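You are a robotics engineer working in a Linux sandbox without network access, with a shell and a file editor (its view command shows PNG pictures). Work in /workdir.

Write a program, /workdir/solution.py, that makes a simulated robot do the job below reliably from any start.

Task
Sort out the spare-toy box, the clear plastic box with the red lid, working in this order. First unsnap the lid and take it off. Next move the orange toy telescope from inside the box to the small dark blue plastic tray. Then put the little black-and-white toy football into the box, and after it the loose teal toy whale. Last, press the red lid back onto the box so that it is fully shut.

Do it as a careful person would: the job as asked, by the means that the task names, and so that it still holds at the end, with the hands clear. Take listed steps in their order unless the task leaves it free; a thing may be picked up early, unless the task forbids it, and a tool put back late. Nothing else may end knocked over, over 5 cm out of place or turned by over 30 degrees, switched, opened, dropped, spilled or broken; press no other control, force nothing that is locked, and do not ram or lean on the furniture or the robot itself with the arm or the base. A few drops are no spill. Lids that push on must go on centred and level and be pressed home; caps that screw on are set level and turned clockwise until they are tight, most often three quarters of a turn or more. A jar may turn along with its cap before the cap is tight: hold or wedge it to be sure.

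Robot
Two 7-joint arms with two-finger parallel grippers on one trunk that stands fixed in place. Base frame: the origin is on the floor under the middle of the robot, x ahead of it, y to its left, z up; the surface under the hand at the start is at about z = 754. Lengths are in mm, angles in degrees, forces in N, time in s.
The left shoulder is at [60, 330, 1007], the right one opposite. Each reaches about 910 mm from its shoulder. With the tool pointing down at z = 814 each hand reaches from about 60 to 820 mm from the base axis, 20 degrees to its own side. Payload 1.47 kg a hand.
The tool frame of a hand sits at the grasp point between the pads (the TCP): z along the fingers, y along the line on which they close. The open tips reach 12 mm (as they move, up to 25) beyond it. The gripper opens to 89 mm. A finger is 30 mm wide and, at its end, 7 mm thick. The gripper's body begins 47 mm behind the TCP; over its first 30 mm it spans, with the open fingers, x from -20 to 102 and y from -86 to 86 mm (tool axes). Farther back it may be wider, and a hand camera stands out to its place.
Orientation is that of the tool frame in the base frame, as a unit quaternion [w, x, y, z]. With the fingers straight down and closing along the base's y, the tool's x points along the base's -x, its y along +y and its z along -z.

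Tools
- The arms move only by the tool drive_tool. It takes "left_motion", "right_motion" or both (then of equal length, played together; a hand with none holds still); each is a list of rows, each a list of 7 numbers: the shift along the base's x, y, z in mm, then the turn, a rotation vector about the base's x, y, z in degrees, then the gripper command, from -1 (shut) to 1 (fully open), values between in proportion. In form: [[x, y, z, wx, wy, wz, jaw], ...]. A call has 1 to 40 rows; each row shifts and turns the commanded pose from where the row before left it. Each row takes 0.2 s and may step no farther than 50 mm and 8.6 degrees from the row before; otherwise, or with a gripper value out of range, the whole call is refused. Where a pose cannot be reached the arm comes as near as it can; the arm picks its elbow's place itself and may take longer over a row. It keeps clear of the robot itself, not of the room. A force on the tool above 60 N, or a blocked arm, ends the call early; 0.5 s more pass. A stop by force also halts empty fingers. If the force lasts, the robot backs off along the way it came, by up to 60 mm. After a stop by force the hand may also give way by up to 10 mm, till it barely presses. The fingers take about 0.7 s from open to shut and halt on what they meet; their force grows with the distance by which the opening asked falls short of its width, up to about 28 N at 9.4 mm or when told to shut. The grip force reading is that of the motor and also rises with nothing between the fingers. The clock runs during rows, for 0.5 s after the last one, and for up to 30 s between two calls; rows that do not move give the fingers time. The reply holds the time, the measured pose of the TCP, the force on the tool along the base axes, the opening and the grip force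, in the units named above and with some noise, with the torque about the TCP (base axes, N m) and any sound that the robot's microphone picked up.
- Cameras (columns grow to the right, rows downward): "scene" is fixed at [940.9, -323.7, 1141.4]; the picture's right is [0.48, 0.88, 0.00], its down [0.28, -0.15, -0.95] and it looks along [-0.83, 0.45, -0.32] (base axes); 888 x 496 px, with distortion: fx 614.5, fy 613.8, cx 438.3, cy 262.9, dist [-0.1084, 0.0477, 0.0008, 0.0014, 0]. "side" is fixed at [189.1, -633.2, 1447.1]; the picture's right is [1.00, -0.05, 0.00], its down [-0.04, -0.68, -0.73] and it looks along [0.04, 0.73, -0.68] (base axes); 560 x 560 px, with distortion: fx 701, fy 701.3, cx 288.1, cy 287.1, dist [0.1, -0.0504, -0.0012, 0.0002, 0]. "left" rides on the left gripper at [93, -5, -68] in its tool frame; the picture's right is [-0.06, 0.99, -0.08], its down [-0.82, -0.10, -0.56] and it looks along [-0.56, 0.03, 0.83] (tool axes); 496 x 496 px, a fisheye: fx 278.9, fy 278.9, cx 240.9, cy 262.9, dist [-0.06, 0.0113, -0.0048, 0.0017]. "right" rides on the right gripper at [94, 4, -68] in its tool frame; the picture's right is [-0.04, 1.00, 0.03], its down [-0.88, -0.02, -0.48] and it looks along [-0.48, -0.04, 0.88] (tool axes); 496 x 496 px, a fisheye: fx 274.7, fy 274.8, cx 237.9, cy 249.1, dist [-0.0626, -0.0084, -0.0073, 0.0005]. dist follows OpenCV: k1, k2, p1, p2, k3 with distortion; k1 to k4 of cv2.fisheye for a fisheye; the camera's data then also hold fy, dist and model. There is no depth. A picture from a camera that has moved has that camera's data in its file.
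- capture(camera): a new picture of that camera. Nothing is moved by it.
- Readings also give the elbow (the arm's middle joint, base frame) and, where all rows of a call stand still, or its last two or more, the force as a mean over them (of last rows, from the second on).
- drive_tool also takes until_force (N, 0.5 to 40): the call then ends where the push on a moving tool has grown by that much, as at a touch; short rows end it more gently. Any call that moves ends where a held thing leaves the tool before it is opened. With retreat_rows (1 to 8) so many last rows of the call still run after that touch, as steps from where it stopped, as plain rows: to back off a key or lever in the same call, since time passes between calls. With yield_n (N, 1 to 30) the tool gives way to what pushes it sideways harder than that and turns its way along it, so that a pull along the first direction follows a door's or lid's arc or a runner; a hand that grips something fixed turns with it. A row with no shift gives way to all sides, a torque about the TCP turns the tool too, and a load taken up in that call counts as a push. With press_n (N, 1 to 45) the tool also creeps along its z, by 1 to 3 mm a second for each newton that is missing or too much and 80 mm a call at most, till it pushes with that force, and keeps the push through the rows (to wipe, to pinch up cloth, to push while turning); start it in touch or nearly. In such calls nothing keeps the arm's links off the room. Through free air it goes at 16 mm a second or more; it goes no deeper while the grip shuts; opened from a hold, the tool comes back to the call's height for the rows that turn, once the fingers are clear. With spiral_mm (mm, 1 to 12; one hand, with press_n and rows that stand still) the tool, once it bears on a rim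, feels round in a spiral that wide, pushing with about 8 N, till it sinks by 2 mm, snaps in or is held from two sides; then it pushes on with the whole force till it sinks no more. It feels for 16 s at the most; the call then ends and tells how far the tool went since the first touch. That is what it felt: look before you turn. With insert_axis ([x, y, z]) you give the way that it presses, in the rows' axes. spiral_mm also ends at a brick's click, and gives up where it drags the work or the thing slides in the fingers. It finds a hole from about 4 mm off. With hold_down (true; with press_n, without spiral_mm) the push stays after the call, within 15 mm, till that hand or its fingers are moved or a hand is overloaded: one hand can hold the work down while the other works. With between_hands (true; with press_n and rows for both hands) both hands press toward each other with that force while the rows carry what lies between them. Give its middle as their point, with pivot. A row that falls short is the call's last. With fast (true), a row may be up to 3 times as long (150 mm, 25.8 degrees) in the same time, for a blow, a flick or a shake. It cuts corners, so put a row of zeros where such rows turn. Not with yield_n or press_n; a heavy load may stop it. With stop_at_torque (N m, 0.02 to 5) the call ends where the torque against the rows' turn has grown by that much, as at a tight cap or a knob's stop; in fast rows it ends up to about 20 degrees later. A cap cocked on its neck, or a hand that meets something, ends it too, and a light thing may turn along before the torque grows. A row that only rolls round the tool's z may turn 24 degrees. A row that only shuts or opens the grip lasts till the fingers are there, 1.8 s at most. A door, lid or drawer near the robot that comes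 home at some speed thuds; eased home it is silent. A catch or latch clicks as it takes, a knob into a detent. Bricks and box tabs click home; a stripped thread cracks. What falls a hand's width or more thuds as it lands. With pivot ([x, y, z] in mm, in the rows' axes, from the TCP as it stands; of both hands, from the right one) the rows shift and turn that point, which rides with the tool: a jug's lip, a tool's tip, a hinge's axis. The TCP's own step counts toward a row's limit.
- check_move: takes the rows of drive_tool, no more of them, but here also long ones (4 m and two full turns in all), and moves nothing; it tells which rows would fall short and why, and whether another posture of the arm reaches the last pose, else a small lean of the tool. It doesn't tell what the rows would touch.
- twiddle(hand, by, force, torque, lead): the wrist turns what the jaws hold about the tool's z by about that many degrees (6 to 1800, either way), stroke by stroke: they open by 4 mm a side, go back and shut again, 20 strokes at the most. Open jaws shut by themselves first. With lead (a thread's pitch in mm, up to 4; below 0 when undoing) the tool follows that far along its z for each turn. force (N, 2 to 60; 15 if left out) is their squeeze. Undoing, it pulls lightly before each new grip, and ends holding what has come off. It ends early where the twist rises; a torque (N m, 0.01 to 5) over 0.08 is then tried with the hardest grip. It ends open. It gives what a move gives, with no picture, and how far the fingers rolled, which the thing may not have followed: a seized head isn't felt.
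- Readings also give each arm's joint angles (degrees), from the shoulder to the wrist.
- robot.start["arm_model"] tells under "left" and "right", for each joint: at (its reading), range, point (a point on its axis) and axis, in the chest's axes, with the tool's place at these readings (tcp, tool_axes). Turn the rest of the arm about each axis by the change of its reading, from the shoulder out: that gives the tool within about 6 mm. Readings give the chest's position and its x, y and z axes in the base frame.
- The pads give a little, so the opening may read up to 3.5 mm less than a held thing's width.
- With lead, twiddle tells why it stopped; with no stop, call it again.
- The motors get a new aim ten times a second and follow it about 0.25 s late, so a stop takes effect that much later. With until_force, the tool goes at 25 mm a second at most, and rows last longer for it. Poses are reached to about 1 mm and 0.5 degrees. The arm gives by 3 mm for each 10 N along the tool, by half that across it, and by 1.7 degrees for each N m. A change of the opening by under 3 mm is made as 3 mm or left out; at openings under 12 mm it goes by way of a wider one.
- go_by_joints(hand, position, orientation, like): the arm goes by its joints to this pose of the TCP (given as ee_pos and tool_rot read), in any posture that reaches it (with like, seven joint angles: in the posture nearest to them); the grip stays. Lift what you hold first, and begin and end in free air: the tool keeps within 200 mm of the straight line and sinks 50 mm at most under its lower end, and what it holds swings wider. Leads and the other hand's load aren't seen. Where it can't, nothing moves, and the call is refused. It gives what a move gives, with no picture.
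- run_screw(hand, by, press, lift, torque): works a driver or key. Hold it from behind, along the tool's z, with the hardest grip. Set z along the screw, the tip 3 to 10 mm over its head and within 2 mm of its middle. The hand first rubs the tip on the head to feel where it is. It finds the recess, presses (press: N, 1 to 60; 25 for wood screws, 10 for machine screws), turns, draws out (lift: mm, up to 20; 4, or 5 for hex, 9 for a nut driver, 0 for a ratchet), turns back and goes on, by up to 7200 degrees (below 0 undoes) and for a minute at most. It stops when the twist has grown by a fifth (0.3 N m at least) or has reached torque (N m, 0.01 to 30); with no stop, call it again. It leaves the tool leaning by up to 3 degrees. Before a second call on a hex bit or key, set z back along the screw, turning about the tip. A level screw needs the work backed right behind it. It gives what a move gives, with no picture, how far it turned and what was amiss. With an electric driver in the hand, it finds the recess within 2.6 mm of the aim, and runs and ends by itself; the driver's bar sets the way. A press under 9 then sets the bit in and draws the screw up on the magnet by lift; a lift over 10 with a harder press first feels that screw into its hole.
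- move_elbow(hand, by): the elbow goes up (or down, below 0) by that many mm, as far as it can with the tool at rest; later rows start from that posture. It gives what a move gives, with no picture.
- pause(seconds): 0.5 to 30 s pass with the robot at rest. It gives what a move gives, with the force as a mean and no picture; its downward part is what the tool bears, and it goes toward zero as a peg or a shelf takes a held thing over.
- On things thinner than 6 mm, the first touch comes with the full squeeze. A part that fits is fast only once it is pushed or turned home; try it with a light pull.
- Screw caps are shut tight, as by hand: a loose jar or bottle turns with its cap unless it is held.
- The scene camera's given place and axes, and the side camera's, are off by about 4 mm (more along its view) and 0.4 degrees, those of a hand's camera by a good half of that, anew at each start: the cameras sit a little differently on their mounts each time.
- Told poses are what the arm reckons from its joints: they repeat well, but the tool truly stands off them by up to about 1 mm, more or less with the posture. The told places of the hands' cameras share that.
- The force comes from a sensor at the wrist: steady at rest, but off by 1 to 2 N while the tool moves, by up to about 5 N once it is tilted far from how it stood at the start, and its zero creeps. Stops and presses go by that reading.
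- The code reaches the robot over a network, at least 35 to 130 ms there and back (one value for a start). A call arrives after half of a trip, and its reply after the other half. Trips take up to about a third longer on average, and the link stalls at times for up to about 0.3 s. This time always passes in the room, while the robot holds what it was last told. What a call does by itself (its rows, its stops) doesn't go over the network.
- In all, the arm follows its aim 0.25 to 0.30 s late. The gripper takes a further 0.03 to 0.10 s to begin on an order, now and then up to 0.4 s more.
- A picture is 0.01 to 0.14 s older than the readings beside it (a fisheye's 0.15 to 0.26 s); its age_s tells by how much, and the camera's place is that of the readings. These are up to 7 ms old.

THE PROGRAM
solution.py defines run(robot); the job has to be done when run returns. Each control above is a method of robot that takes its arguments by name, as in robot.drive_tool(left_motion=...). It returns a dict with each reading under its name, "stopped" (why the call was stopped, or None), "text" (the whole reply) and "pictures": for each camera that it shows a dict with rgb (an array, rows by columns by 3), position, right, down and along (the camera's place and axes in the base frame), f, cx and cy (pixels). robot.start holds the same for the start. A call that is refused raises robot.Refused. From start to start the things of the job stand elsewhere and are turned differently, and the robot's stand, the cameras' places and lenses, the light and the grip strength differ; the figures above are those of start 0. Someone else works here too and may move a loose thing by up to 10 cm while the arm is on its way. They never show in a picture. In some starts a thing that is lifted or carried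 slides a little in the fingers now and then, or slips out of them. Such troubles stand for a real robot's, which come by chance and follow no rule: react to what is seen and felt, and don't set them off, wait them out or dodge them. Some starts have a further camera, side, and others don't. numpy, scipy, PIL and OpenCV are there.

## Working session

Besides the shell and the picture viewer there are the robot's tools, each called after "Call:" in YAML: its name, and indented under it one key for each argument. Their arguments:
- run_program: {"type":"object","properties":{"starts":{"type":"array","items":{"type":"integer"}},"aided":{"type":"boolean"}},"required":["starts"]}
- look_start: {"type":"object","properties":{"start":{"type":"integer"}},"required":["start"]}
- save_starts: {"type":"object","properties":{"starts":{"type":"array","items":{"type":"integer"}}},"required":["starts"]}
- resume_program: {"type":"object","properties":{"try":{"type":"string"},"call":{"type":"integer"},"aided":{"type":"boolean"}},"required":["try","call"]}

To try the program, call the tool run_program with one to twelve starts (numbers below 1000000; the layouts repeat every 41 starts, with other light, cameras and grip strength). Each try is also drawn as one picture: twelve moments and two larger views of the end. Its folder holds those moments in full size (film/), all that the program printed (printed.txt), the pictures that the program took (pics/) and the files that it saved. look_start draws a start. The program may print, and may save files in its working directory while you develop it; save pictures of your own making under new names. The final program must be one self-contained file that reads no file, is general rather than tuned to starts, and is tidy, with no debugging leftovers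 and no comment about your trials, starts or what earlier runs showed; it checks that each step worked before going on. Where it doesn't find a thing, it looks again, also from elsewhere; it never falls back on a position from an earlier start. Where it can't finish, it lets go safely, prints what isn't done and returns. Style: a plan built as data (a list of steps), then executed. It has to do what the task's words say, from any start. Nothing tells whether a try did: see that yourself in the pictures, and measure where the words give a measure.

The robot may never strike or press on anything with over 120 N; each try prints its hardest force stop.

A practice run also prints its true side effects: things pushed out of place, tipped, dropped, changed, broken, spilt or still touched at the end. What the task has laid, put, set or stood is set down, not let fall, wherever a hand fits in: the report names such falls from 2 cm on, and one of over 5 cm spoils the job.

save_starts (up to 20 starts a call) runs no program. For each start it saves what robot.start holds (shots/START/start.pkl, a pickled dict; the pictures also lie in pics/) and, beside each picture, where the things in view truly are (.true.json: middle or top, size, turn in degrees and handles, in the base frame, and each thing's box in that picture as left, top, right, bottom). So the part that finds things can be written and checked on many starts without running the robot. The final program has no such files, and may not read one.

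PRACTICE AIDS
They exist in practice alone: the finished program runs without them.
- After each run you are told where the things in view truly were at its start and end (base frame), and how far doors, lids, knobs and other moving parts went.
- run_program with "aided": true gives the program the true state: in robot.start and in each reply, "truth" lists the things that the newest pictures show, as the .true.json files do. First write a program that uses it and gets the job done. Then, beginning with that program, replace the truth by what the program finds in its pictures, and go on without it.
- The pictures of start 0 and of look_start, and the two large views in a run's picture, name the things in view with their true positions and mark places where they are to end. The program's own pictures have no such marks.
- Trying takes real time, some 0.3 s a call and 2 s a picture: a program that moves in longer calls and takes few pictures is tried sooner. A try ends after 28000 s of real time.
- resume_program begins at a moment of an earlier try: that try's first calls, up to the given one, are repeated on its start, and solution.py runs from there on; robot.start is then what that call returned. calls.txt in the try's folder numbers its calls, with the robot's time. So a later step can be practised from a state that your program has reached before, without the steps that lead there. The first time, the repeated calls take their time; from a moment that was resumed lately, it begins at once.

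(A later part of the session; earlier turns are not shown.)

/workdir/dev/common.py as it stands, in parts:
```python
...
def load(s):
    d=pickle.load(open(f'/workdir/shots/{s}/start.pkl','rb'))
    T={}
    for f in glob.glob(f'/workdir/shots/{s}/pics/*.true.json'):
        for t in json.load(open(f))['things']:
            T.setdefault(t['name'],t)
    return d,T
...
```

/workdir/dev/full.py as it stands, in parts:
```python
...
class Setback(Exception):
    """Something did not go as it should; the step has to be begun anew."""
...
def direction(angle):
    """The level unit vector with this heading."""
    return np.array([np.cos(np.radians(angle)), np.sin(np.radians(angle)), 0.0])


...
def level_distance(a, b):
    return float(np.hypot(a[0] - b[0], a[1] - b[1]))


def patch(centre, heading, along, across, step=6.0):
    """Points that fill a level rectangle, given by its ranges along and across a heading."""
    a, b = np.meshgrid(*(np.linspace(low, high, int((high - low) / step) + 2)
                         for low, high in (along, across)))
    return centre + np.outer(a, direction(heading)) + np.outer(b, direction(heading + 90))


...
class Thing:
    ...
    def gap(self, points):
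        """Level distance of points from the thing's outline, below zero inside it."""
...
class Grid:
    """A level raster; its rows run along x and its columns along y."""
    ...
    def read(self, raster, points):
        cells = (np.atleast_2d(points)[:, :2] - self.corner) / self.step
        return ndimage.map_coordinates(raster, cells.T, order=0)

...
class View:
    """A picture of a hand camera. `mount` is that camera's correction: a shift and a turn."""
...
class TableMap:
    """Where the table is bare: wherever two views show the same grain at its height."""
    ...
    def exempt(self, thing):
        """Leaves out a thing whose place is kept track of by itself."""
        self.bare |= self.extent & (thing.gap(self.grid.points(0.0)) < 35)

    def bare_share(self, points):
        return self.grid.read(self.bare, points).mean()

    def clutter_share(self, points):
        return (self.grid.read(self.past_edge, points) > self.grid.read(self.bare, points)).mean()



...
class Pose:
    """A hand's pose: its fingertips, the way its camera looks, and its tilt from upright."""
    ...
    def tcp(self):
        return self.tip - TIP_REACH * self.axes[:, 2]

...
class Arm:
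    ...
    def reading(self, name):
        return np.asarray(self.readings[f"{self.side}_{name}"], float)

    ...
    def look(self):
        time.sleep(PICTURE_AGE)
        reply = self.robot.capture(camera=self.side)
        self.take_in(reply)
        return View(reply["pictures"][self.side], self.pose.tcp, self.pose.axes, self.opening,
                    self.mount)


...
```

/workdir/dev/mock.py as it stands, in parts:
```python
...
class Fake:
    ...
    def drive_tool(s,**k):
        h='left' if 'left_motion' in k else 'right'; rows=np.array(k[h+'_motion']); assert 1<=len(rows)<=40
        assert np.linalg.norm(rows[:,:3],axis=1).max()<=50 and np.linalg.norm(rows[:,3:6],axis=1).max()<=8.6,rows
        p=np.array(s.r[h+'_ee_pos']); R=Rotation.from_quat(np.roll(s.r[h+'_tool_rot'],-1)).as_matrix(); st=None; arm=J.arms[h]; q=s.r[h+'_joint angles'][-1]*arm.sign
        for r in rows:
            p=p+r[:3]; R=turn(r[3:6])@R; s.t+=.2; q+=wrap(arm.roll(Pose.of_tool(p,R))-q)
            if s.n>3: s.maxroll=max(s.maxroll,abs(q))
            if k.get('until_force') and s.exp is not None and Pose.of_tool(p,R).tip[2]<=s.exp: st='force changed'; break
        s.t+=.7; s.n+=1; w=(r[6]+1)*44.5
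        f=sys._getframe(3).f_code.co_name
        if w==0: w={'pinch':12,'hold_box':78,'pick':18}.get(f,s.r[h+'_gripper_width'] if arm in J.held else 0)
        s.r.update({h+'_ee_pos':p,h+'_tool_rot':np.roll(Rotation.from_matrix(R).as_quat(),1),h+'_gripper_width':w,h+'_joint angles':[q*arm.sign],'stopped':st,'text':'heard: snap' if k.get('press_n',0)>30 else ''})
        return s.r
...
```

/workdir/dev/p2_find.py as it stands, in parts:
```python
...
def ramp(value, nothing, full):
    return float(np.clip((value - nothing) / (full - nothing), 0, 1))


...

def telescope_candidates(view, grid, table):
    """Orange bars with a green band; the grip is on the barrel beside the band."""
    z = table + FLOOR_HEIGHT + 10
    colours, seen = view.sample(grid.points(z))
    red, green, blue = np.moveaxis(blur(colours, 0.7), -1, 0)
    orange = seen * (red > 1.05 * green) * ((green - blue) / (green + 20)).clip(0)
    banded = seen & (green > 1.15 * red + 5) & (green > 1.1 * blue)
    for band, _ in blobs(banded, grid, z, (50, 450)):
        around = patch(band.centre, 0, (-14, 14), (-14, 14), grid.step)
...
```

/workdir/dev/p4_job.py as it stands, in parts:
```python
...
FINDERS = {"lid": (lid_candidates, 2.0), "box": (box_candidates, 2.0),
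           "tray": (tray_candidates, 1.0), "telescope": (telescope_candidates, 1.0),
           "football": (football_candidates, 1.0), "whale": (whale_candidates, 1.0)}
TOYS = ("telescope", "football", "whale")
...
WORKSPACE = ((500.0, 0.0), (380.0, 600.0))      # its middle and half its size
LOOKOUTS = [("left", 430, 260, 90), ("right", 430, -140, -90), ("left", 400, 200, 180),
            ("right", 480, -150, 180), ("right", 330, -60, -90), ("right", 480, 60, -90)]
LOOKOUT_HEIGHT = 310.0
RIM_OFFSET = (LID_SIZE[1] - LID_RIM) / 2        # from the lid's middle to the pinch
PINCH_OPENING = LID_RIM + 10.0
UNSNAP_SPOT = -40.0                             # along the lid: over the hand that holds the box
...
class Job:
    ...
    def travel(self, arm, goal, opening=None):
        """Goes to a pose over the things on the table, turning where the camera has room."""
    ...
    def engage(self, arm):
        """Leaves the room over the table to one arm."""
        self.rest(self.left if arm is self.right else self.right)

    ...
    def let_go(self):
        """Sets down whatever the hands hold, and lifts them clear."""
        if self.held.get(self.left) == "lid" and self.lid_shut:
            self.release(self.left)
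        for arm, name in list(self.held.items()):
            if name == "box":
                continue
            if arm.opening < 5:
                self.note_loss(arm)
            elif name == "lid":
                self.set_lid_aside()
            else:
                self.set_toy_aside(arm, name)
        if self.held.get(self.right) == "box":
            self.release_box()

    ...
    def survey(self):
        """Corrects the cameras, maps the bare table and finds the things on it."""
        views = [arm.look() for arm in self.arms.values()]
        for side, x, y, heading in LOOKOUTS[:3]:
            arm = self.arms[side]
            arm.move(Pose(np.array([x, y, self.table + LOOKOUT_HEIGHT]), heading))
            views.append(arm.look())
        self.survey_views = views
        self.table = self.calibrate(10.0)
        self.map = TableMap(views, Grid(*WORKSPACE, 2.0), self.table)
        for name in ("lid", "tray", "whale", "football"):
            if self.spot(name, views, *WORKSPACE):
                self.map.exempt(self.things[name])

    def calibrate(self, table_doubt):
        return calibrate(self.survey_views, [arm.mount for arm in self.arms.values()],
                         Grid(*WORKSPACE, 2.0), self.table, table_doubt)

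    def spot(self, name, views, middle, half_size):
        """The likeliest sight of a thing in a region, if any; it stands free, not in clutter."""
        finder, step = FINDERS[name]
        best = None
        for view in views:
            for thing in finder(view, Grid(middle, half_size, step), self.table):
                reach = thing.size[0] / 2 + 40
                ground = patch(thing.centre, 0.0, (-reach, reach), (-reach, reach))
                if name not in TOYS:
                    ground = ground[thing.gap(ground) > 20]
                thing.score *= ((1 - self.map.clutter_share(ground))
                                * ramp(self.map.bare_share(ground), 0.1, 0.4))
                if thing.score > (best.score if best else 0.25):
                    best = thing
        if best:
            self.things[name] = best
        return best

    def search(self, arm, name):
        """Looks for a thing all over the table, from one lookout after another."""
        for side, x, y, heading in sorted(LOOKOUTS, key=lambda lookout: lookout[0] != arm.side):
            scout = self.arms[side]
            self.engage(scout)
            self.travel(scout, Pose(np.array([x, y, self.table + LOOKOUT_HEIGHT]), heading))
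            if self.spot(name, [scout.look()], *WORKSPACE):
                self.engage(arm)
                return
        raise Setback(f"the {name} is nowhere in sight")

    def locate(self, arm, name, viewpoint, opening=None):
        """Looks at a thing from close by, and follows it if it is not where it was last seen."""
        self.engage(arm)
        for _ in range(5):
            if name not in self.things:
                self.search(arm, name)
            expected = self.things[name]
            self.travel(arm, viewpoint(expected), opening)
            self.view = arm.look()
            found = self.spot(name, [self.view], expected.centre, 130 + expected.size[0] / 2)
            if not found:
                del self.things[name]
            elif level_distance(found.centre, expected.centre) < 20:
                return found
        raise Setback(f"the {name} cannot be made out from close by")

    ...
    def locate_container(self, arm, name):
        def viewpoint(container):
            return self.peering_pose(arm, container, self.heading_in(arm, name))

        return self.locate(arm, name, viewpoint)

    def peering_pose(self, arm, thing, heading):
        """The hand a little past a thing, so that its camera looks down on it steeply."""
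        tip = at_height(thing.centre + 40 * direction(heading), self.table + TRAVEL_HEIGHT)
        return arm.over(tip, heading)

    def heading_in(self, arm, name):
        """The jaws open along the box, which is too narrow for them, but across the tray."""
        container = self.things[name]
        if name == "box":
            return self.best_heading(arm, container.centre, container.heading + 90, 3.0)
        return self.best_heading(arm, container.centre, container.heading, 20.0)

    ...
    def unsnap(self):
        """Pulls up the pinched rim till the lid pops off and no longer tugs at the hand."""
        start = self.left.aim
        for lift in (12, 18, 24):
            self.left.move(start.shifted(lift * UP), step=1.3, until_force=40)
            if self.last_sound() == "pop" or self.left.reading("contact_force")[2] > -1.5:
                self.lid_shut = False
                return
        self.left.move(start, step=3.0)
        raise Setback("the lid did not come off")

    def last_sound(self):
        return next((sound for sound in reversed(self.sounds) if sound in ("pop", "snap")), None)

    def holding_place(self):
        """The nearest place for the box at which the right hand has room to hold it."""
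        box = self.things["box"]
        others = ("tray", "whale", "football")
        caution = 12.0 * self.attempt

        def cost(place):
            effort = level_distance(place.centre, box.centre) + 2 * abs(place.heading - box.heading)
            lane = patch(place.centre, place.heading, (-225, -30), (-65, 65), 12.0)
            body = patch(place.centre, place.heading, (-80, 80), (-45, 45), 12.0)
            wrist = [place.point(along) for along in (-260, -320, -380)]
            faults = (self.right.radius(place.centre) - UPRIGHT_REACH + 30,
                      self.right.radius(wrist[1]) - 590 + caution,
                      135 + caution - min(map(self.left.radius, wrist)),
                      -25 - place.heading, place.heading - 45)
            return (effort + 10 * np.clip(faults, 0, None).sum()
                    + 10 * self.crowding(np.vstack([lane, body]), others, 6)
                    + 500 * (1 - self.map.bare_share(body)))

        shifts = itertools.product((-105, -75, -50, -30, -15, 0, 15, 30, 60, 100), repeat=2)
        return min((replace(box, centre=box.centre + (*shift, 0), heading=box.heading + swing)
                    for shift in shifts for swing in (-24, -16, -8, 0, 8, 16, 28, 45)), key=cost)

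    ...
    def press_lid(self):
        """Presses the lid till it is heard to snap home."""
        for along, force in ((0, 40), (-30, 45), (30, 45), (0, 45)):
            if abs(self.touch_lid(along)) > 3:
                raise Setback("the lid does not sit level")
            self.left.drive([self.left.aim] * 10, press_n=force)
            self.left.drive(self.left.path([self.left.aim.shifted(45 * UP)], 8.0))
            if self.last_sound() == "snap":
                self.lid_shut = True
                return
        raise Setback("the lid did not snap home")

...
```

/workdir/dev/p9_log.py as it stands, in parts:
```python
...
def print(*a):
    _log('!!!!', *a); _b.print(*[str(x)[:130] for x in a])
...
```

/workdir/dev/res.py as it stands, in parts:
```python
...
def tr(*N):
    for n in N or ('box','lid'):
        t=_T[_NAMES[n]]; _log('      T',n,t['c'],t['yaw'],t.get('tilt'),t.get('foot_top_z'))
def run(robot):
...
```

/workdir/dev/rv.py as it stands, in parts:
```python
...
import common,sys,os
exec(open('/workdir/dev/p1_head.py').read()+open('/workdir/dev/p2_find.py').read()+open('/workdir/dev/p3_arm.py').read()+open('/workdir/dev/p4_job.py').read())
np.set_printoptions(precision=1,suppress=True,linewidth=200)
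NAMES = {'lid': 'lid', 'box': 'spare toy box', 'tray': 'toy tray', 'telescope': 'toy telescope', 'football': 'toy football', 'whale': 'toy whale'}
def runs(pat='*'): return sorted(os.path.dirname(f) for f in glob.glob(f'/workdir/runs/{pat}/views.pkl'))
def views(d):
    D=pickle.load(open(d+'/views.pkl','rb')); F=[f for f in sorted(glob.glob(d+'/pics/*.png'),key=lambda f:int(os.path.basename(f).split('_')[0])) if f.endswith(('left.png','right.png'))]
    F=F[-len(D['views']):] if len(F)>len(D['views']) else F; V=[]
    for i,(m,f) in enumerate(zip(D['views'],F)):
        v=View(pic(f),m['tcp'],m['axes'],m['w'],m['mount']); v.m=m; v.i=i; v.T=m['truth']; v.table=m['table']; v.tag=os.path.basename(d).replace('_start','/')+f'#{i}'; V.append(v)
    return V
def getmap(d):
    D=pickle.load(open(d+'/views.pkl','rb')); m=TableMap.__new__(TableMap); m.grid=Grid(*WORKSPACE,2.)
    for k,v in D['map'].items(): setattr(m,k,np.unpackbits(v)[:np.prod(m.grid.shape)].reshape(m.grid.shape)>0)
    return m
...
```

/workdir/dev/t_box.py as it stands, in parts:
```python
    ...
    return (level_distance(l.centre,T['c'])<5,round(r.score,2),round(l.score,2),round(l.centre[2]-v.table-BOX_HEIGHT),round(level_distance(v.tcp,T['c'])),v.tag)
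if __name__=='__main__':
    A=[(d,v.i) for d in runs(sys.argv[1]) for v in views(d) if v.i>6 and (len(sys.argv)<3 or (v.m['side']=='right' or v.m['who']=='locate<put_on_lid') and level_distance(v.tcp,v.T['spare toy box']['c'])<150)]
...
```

```bash
cd /workdir/dev && cat > tv.py <<'E'
from rv import *
from multiprocessing import Pool
def startviews(d):
    V=[];M=[]
    for h in('left','right'):
        q=d[h+'_tool_rot']; M.append(np.zeros(6))
        V.append(View(d['pictures'][h],np.array(d[h+'_ee_pos']),Rotation.from_quat([*q[1:],q[0]]).as_matrix(),d[h+'_gripper_width'],M[-1]))
    return V,M
def scored(name,V,m,z):
    f,st=FINDERS[name]; C=[x for v in V for x in f(v,Grid(*WORKSPACE,st),z)]
    for t in C:
        r=t.size[0]/2+40; g=patch(t.centre,0,(-r,r),(-r,r))
        if name not in TOYS: g=g[t.gap(g)>20]
        t.score*=(1-m.clutter_share(g))*ramp(m.bare_share(g),.1,.4)
    return C
def job(s):
    d,T=load(s); z0=T['spare toy box']['foot_top_z'][0]; V,M=startviews(d); G=Grid(*WORKSPACE,2.0)
    z=calibrate(V,M,G,754.,10.); m=TableMap(V,G,z); o=f'{s}'
    for n in ('lid','tray','whale','football'):
        c=T[NAMES[n]].get('centre',T[NAMES[n]].get('top')); C=scored(n,V,m,z)
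        good=[x for x in C if level_distance(x.centre,c)<(45 if n=='lid' else 18)]; bad=[x for x in C if level_distance(x.centre,c)>=(45 if n=='lid' else 18)]
        g=max(good,key=lambda x:x.score,default=None); b=max(bad,key=lambda x:x.score,default=None)
        o+=f" {g.score if g else 0:.2f}/{b.score if b else 0:.2f}"+(f'@{b.centre[:2].round()}' if b and b.score>.25 else '')
        if g: m.exempt(g)
    return o.replace('0.','.')
if __name__=='__main__':
    with Pool(2) as p: print('\n'.join(p.map(job,S)))
E
time python3 tv.py
```

```text
0 .43/.00 .00/.00 .54/.00 .40/.20
1 .48/.00 .74/.01 .49/.04 .82/.38@[ 605. -181.]
2 .79/.03 .56/.00 .77/.03 .96/.24
3 .53/.00 .85/.00 .73/.00 .77/.31@[ 339. -326.]
4 .56/.00 .62/.00 .78/.04 .96/.19
5 .45/.00 .76/.00 .60/.25@[338. -53.] .95/.19
6 .51/.00 .91/.00 .86/.05 .41/.30@[523. -99.]
7 .53/.00 .83/.00 .78/.01 .76/.60@[ 508. -226.]
8 .48/.00 .85/.00 .76/.01 1.00/.22
9 .50/.37@[616. 215.] .80/.00 .69/.00 .42/.15
10 .36/.00 .76/.00 .88/.00 1.00/.21
11 .41/.00 .68/.00 .70/.02 .97/.10
12 .37/.00 .80/.01 .80/.03 .54/.39@[42. -58.]
13 .49/.19 .60/.00 .63/.07 1.00/.37@[602.  57.]
14 .58/.44@[57. 219.] .27/.00 .73/.00 .82/.13
15 .36/.00 .78/.00 .50/.04 .00/.07
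16 .55/.00 .88/.00 .59/.01 .93/.18
17 .62/.00 .85/.00 .50/.00 .97/.25@[654. 223.]
18 .62/.00 .83/.00 .81/.00 .97/.25
19 .52/.00 .72/.00 .67/.02 .99/.26@[323.  41.]
20 .41/.00 .75/.00 .63/.05 .65/.44@[ 479. -122.]
21 .65/.00 .89/.00 .99/.01 .84/.03
22 .63/.00 .74/.00 .73/.02 .95/.18
24 .40/.00 .73/.00 .84/.03 .63/.30@[ 39. -163.]
25 .58/.00 .83/.00 .94/.04 .80/.14
26 .68/.00 .83/.00 .60/.05 .92/.46@[ 421. -144.]
28 .53/.00 .79/.00 .61/.27@[562. 374.] .97/.17
29 .56/.00 .88/.00 .70/.00 .99/.19
real	1m1.703s
user	1m45.153s
sys	0m4.413s
```

```bash
cd /workdir/dev && cat > t_all.py <<'E'
from tv import *
def scored2(name,v,m,mid,half):
    f,st=FINDERS[name]; C=list(f(v,Grid(mid,half,st),v.table))
    for t in C:
        r=t.size[0]/2+40; g=patch(t.centre,0,(-r,r),(-r,r))
        if name not in TOYS: g=g[t.gap(g)>20]
        t.score*=(1-m.clutter_share(g))*ramp(m.bare_share(g),.1,.4)
    return C
def job(d):
    m=getmap(d); o=[]
    for v in views(d):
        far=v.tcp[2]>v.table+230
        if v.i<5: v.table=views(d)[8].table
        for n in ('tray','whale','football','telescope'):
            T=v.T.get(NAMES[n])
            if not T: continue
            for t in scored2(n,v,m,*(WORKSPACE if far else (v.tcp,190))):
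                if level_distance(t.centre,T['c'])>22 and t.score>.25: o.append((n,far,round(t.score,2),v.tag,t.centre[:2].round()))
    return o
if __name__=='__main__':
    with Pool(2) as p: R=sum(p.map(job,runs(sys.argv[1])),[])
    for n in ('tray','whale','football','telescope'):
        for far in (0,1):
            r=sorted([x for x in R if x[0]==n and x[1]==far],key=lambda x:-x[2]); print(n,'far' if far else 'close',len(r),*[f'{x[2]} {x[3]} {x[4]}' for x in r[:6]],sep=' | ')
E
time python3 t_all.py '01[28]*'
```

```text
tray | close | 6 | 0.63 012/20#9 [353.   7.] | 0.59 012/20#8 [353.   6.] | 0.55 018/20#21 [353.   8.] | 0.51 018/20#17 [354.  10.] | 0.49 018/5#17 [350.  -6.] | 0.27 018/5#5 [352.  -1.]
tray | far | 0
whale | close | 2 | 0.4 018/10#18 [540. 502.] | 0.28 018/10#7 [543. 503.]
whale | far | 2 | 0.32 018/10#2 [546. 505.] | 0.25 012/12#2 [574. 460.]
football | close | 13 | 0.49 018/20#8 [453. 135.] | 0.45 018/20#9 [ 481. -120.] | 0.38 018/20#10 [ 481. -120.] | 0.34 018/10#13 [277. 196.] | 0.33 012/12#8 [252. -20.] | 0.3 018/20#16 [439. 134.]
football | far | 26 | 0.48 018/9#3 [560. -38.] | 0.46 012/12#4 [ 468. -166.] | 0.46 018/1#1 [ 605. -181.] | 0.44 018/1#3 [ 603. -180.] | 0.42 018/20#3 [656. 172.] | 0.41 012/20#3 [656. 173.]
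telescope | close | 3 | 0.51 018/5#18 [554. 426.] | 0.41 018/5#18 [583. 379.] | 0.28 018/5#20 [589. 352.]
telescope | far | 26 | 0.5 012/20#1 [ 797. -148.] | 0.5 018/20#1 [ 796. -148.] | 0.48 018/5#1 [ 758. -181.] | 0.47 018/5#3 [ 767. -171.] | 0.45 018/20#3 [ 794. -141.] | 0.43 012/20#3 [ 794. -141.]
real	0m55.697s
user	1m41.719s
sys	0m4.232s
```

```bash
cd /workdir/dev && python3 - <<'E'
s=open('p4_job.py').read()
def rep(a,b):
    global s
    assert s.count(a)==1,(a,s.count(a)); s=s.replace(a,b)
def between(a,b,new):
    global s
    i=s.index(a); j=s.index(b,i); s=s[:i]+new+s[j:]
rep("LOOKOUT_HEIGHT = 310.0\n","LOOKOUT_HEIGHT = 310.0\nHINT, SURE = 0.25, 0.55                         # scores of a sight worth a closer look, or a grip\n")
rep("if self.spot(name, views, *WORKSPACE):","if self.spot(name, views, *WORKSPACE, HINT):")
rep("def spot(self, name, views, middle, half_size):","def spot(self, name, views, middle, half_size, least_score=SURE):")
rep("(best.score if best else 0.25)","(best.score if best else least_score)")
between("    def search(","    def locate(",'''    def search(self, arm, name):
        """Looks for a thing all over the table, from one lookout after another."""
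        best_score = HINT
        for side, x, y, heading in sorted(LOOKOUTS, key=lambda lookout: lookout[0] != arm.side):
            scout = self.arms[side]
            self.engage(scout)
            self.travel(scout, Pose(np.array([x, y, self.table + LOOKOUT_HEIGHT]), heading))
            if self.spot(name, [scout.look()], *WORKSPACE, best_score):
                best_score = self.things[name].score
            if best_score > SURE:
                break
        if best_score == HINT:
            raise Setback(f"the {name} is nowhere in sight")
        self.engage(arm)

''')
rep("""            found = self.spot(name, [self.view], expected.centre, 130 + expected.size[0] / 2)
            if not found:
                del self.things[name]
            elif level_distance(found.centre, expected.centre) < 20:
                return found
""","""            found = self.spot(name, [self.view], expected.centre, 130 + expected.size[0] / 2, HINT)
            if found and level_distance(found.centre, expected.centre) > 20:
                continue
            if found and found.score > SURE - 0.05 * self.attempt:
                return found
            del self.things[name]
""")
rep("""            return self.peering_pose(arm, container, self.heading_in(arm, name))
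""","""            past = 40.0 if name == "box" else 58.0
            return self.peering_pose(arm, container, self.heading_in(arm, name), past)
""")
rep("def peering_pose(self, arm, thing, heading):","def peering_pose(self, arm, thing, heading, past=40.0):")
rep("thing.centre + 40 * direction(heading)","thing.centre + past * direction(heading)")
rep('''        if self.held.get(self.left) == "lid" and self.lid_shut:
''','''        self.lid_shut &= self.last_sound() != "pop"
        if self.held.get(self.left) == "lid" and self.lid_shut:
''')
open('p4_job.py','w').write(s)
E
./mk; for f in ../runs/01[28]*/log.txt; do echo $f; awk '/^[0-9]/{last=$1" "$3} /TRUTH toy (whale|football|tray)/{k=$3; n[k]++; if(n[k]==2) print "   ",k,$4,$5,$6,$7,"after",last}' $f | tr '\n' ';' | sed 's/  */ /g'; echo; done
```

```text
1320 full.py
../runs/012_start12/log.txt
 football [363. 47. 844.] -143.0 after 58 pick<move_toy; whale [423. -64. 843.] -158.0 after 73 pick<move_toy;
../runs/012_start20/log.txt

../runs/012_start6/log.txt
 football [ 411. -258. 852.] after 57 pick<move_toy; whale [ 518. -102. 852.] after 77 pick<move_toy;
../runs/018_start1/log.txt
 football [402. 83. 833.] -24.0 after 58 pick<move_toy; whale [ 598. -189. 748.] after 93 pick<move_toy;
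../runs/018_start10/log.txt
 football [358. 91. 851.] 88.0 after 58 pick<move_toy; whale [ 561. -156. 850.] after 73 pick<move_toy;
../runs/018_start20/log.txt
 football [ 462. -244. 840.] after 58 pick<move_toy; whale [ 489. -111. 762.] after 72 pick<move_toy;
../runs/018_start21/log.txt
 football [365. 100. 849.] -171.0 after 79 pick<move_toy; whale [374. -58. 765.] -79.0 after 93 pick<move_toy;
../runs/018_start5/log.txt
 football [ 414. -213. 850.] after 58 pick<move_toy; whale [ 415. -261. 850.] after 74 pick<move_toy;
../runs/018_start9/log.txt
 football [ 635. -175. 846.] after 59 pick<move_toy; whale [572. -51. 847.] -111.0 after 74 pick<move_toy;
```

```bash
cd /workdir/dev && cat > ed.py <<'E'
class Ed:
    def __init__(s,f): s.f=f; s.s=open(f).read()
    def __enter__(s): return s
    def __exit__(s,t,*a):
        if t is None: open(s.f,'w').write(s.s)
    def rep(s,a,b):
        assert s.s.count(a)==1,(a,s.s.count(a)); s.s=s.s.replace(a,b)
    def between(s,a,b,new):
        i=s.s.index(a); j=s.s.index(b,i); s.s=s.s[:i]+new+s.s[j:]
E
python3 - <<'E'
from ed import Ed
with Ed('p4_job.py') as e:
    e.rep('        self.lid_shut &= self.last_sound() != "pop"\n','        self.listen()\n')
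    e.rep('''            if self.last_sound() == "pop" or self.left.reading("contact_force")[2] > -1.5:
''','''            self.listen()
            if not self.lid_shut or self.left.reading("contact_force")[2] > -1.5:
''')
    e.between("    def last_sound","    def holding_place",'''    def listen(self):
        """Keeps track of the lid by its sounds: it pops off and snaps home."""
        for sound in self.sounds:
            self.lid_shut = {"pop": False, "snap": True}.get(sound, self.lid_shut)
        self.sounds.clear()

''')
    e.rep('''            if self.last_sound() == "snap":
                self.lid_shut = True
                return
''','''            self.listen()
            if self.lid_shut:
                return
''')
E
./mk
```

```text
1324 full.py
```

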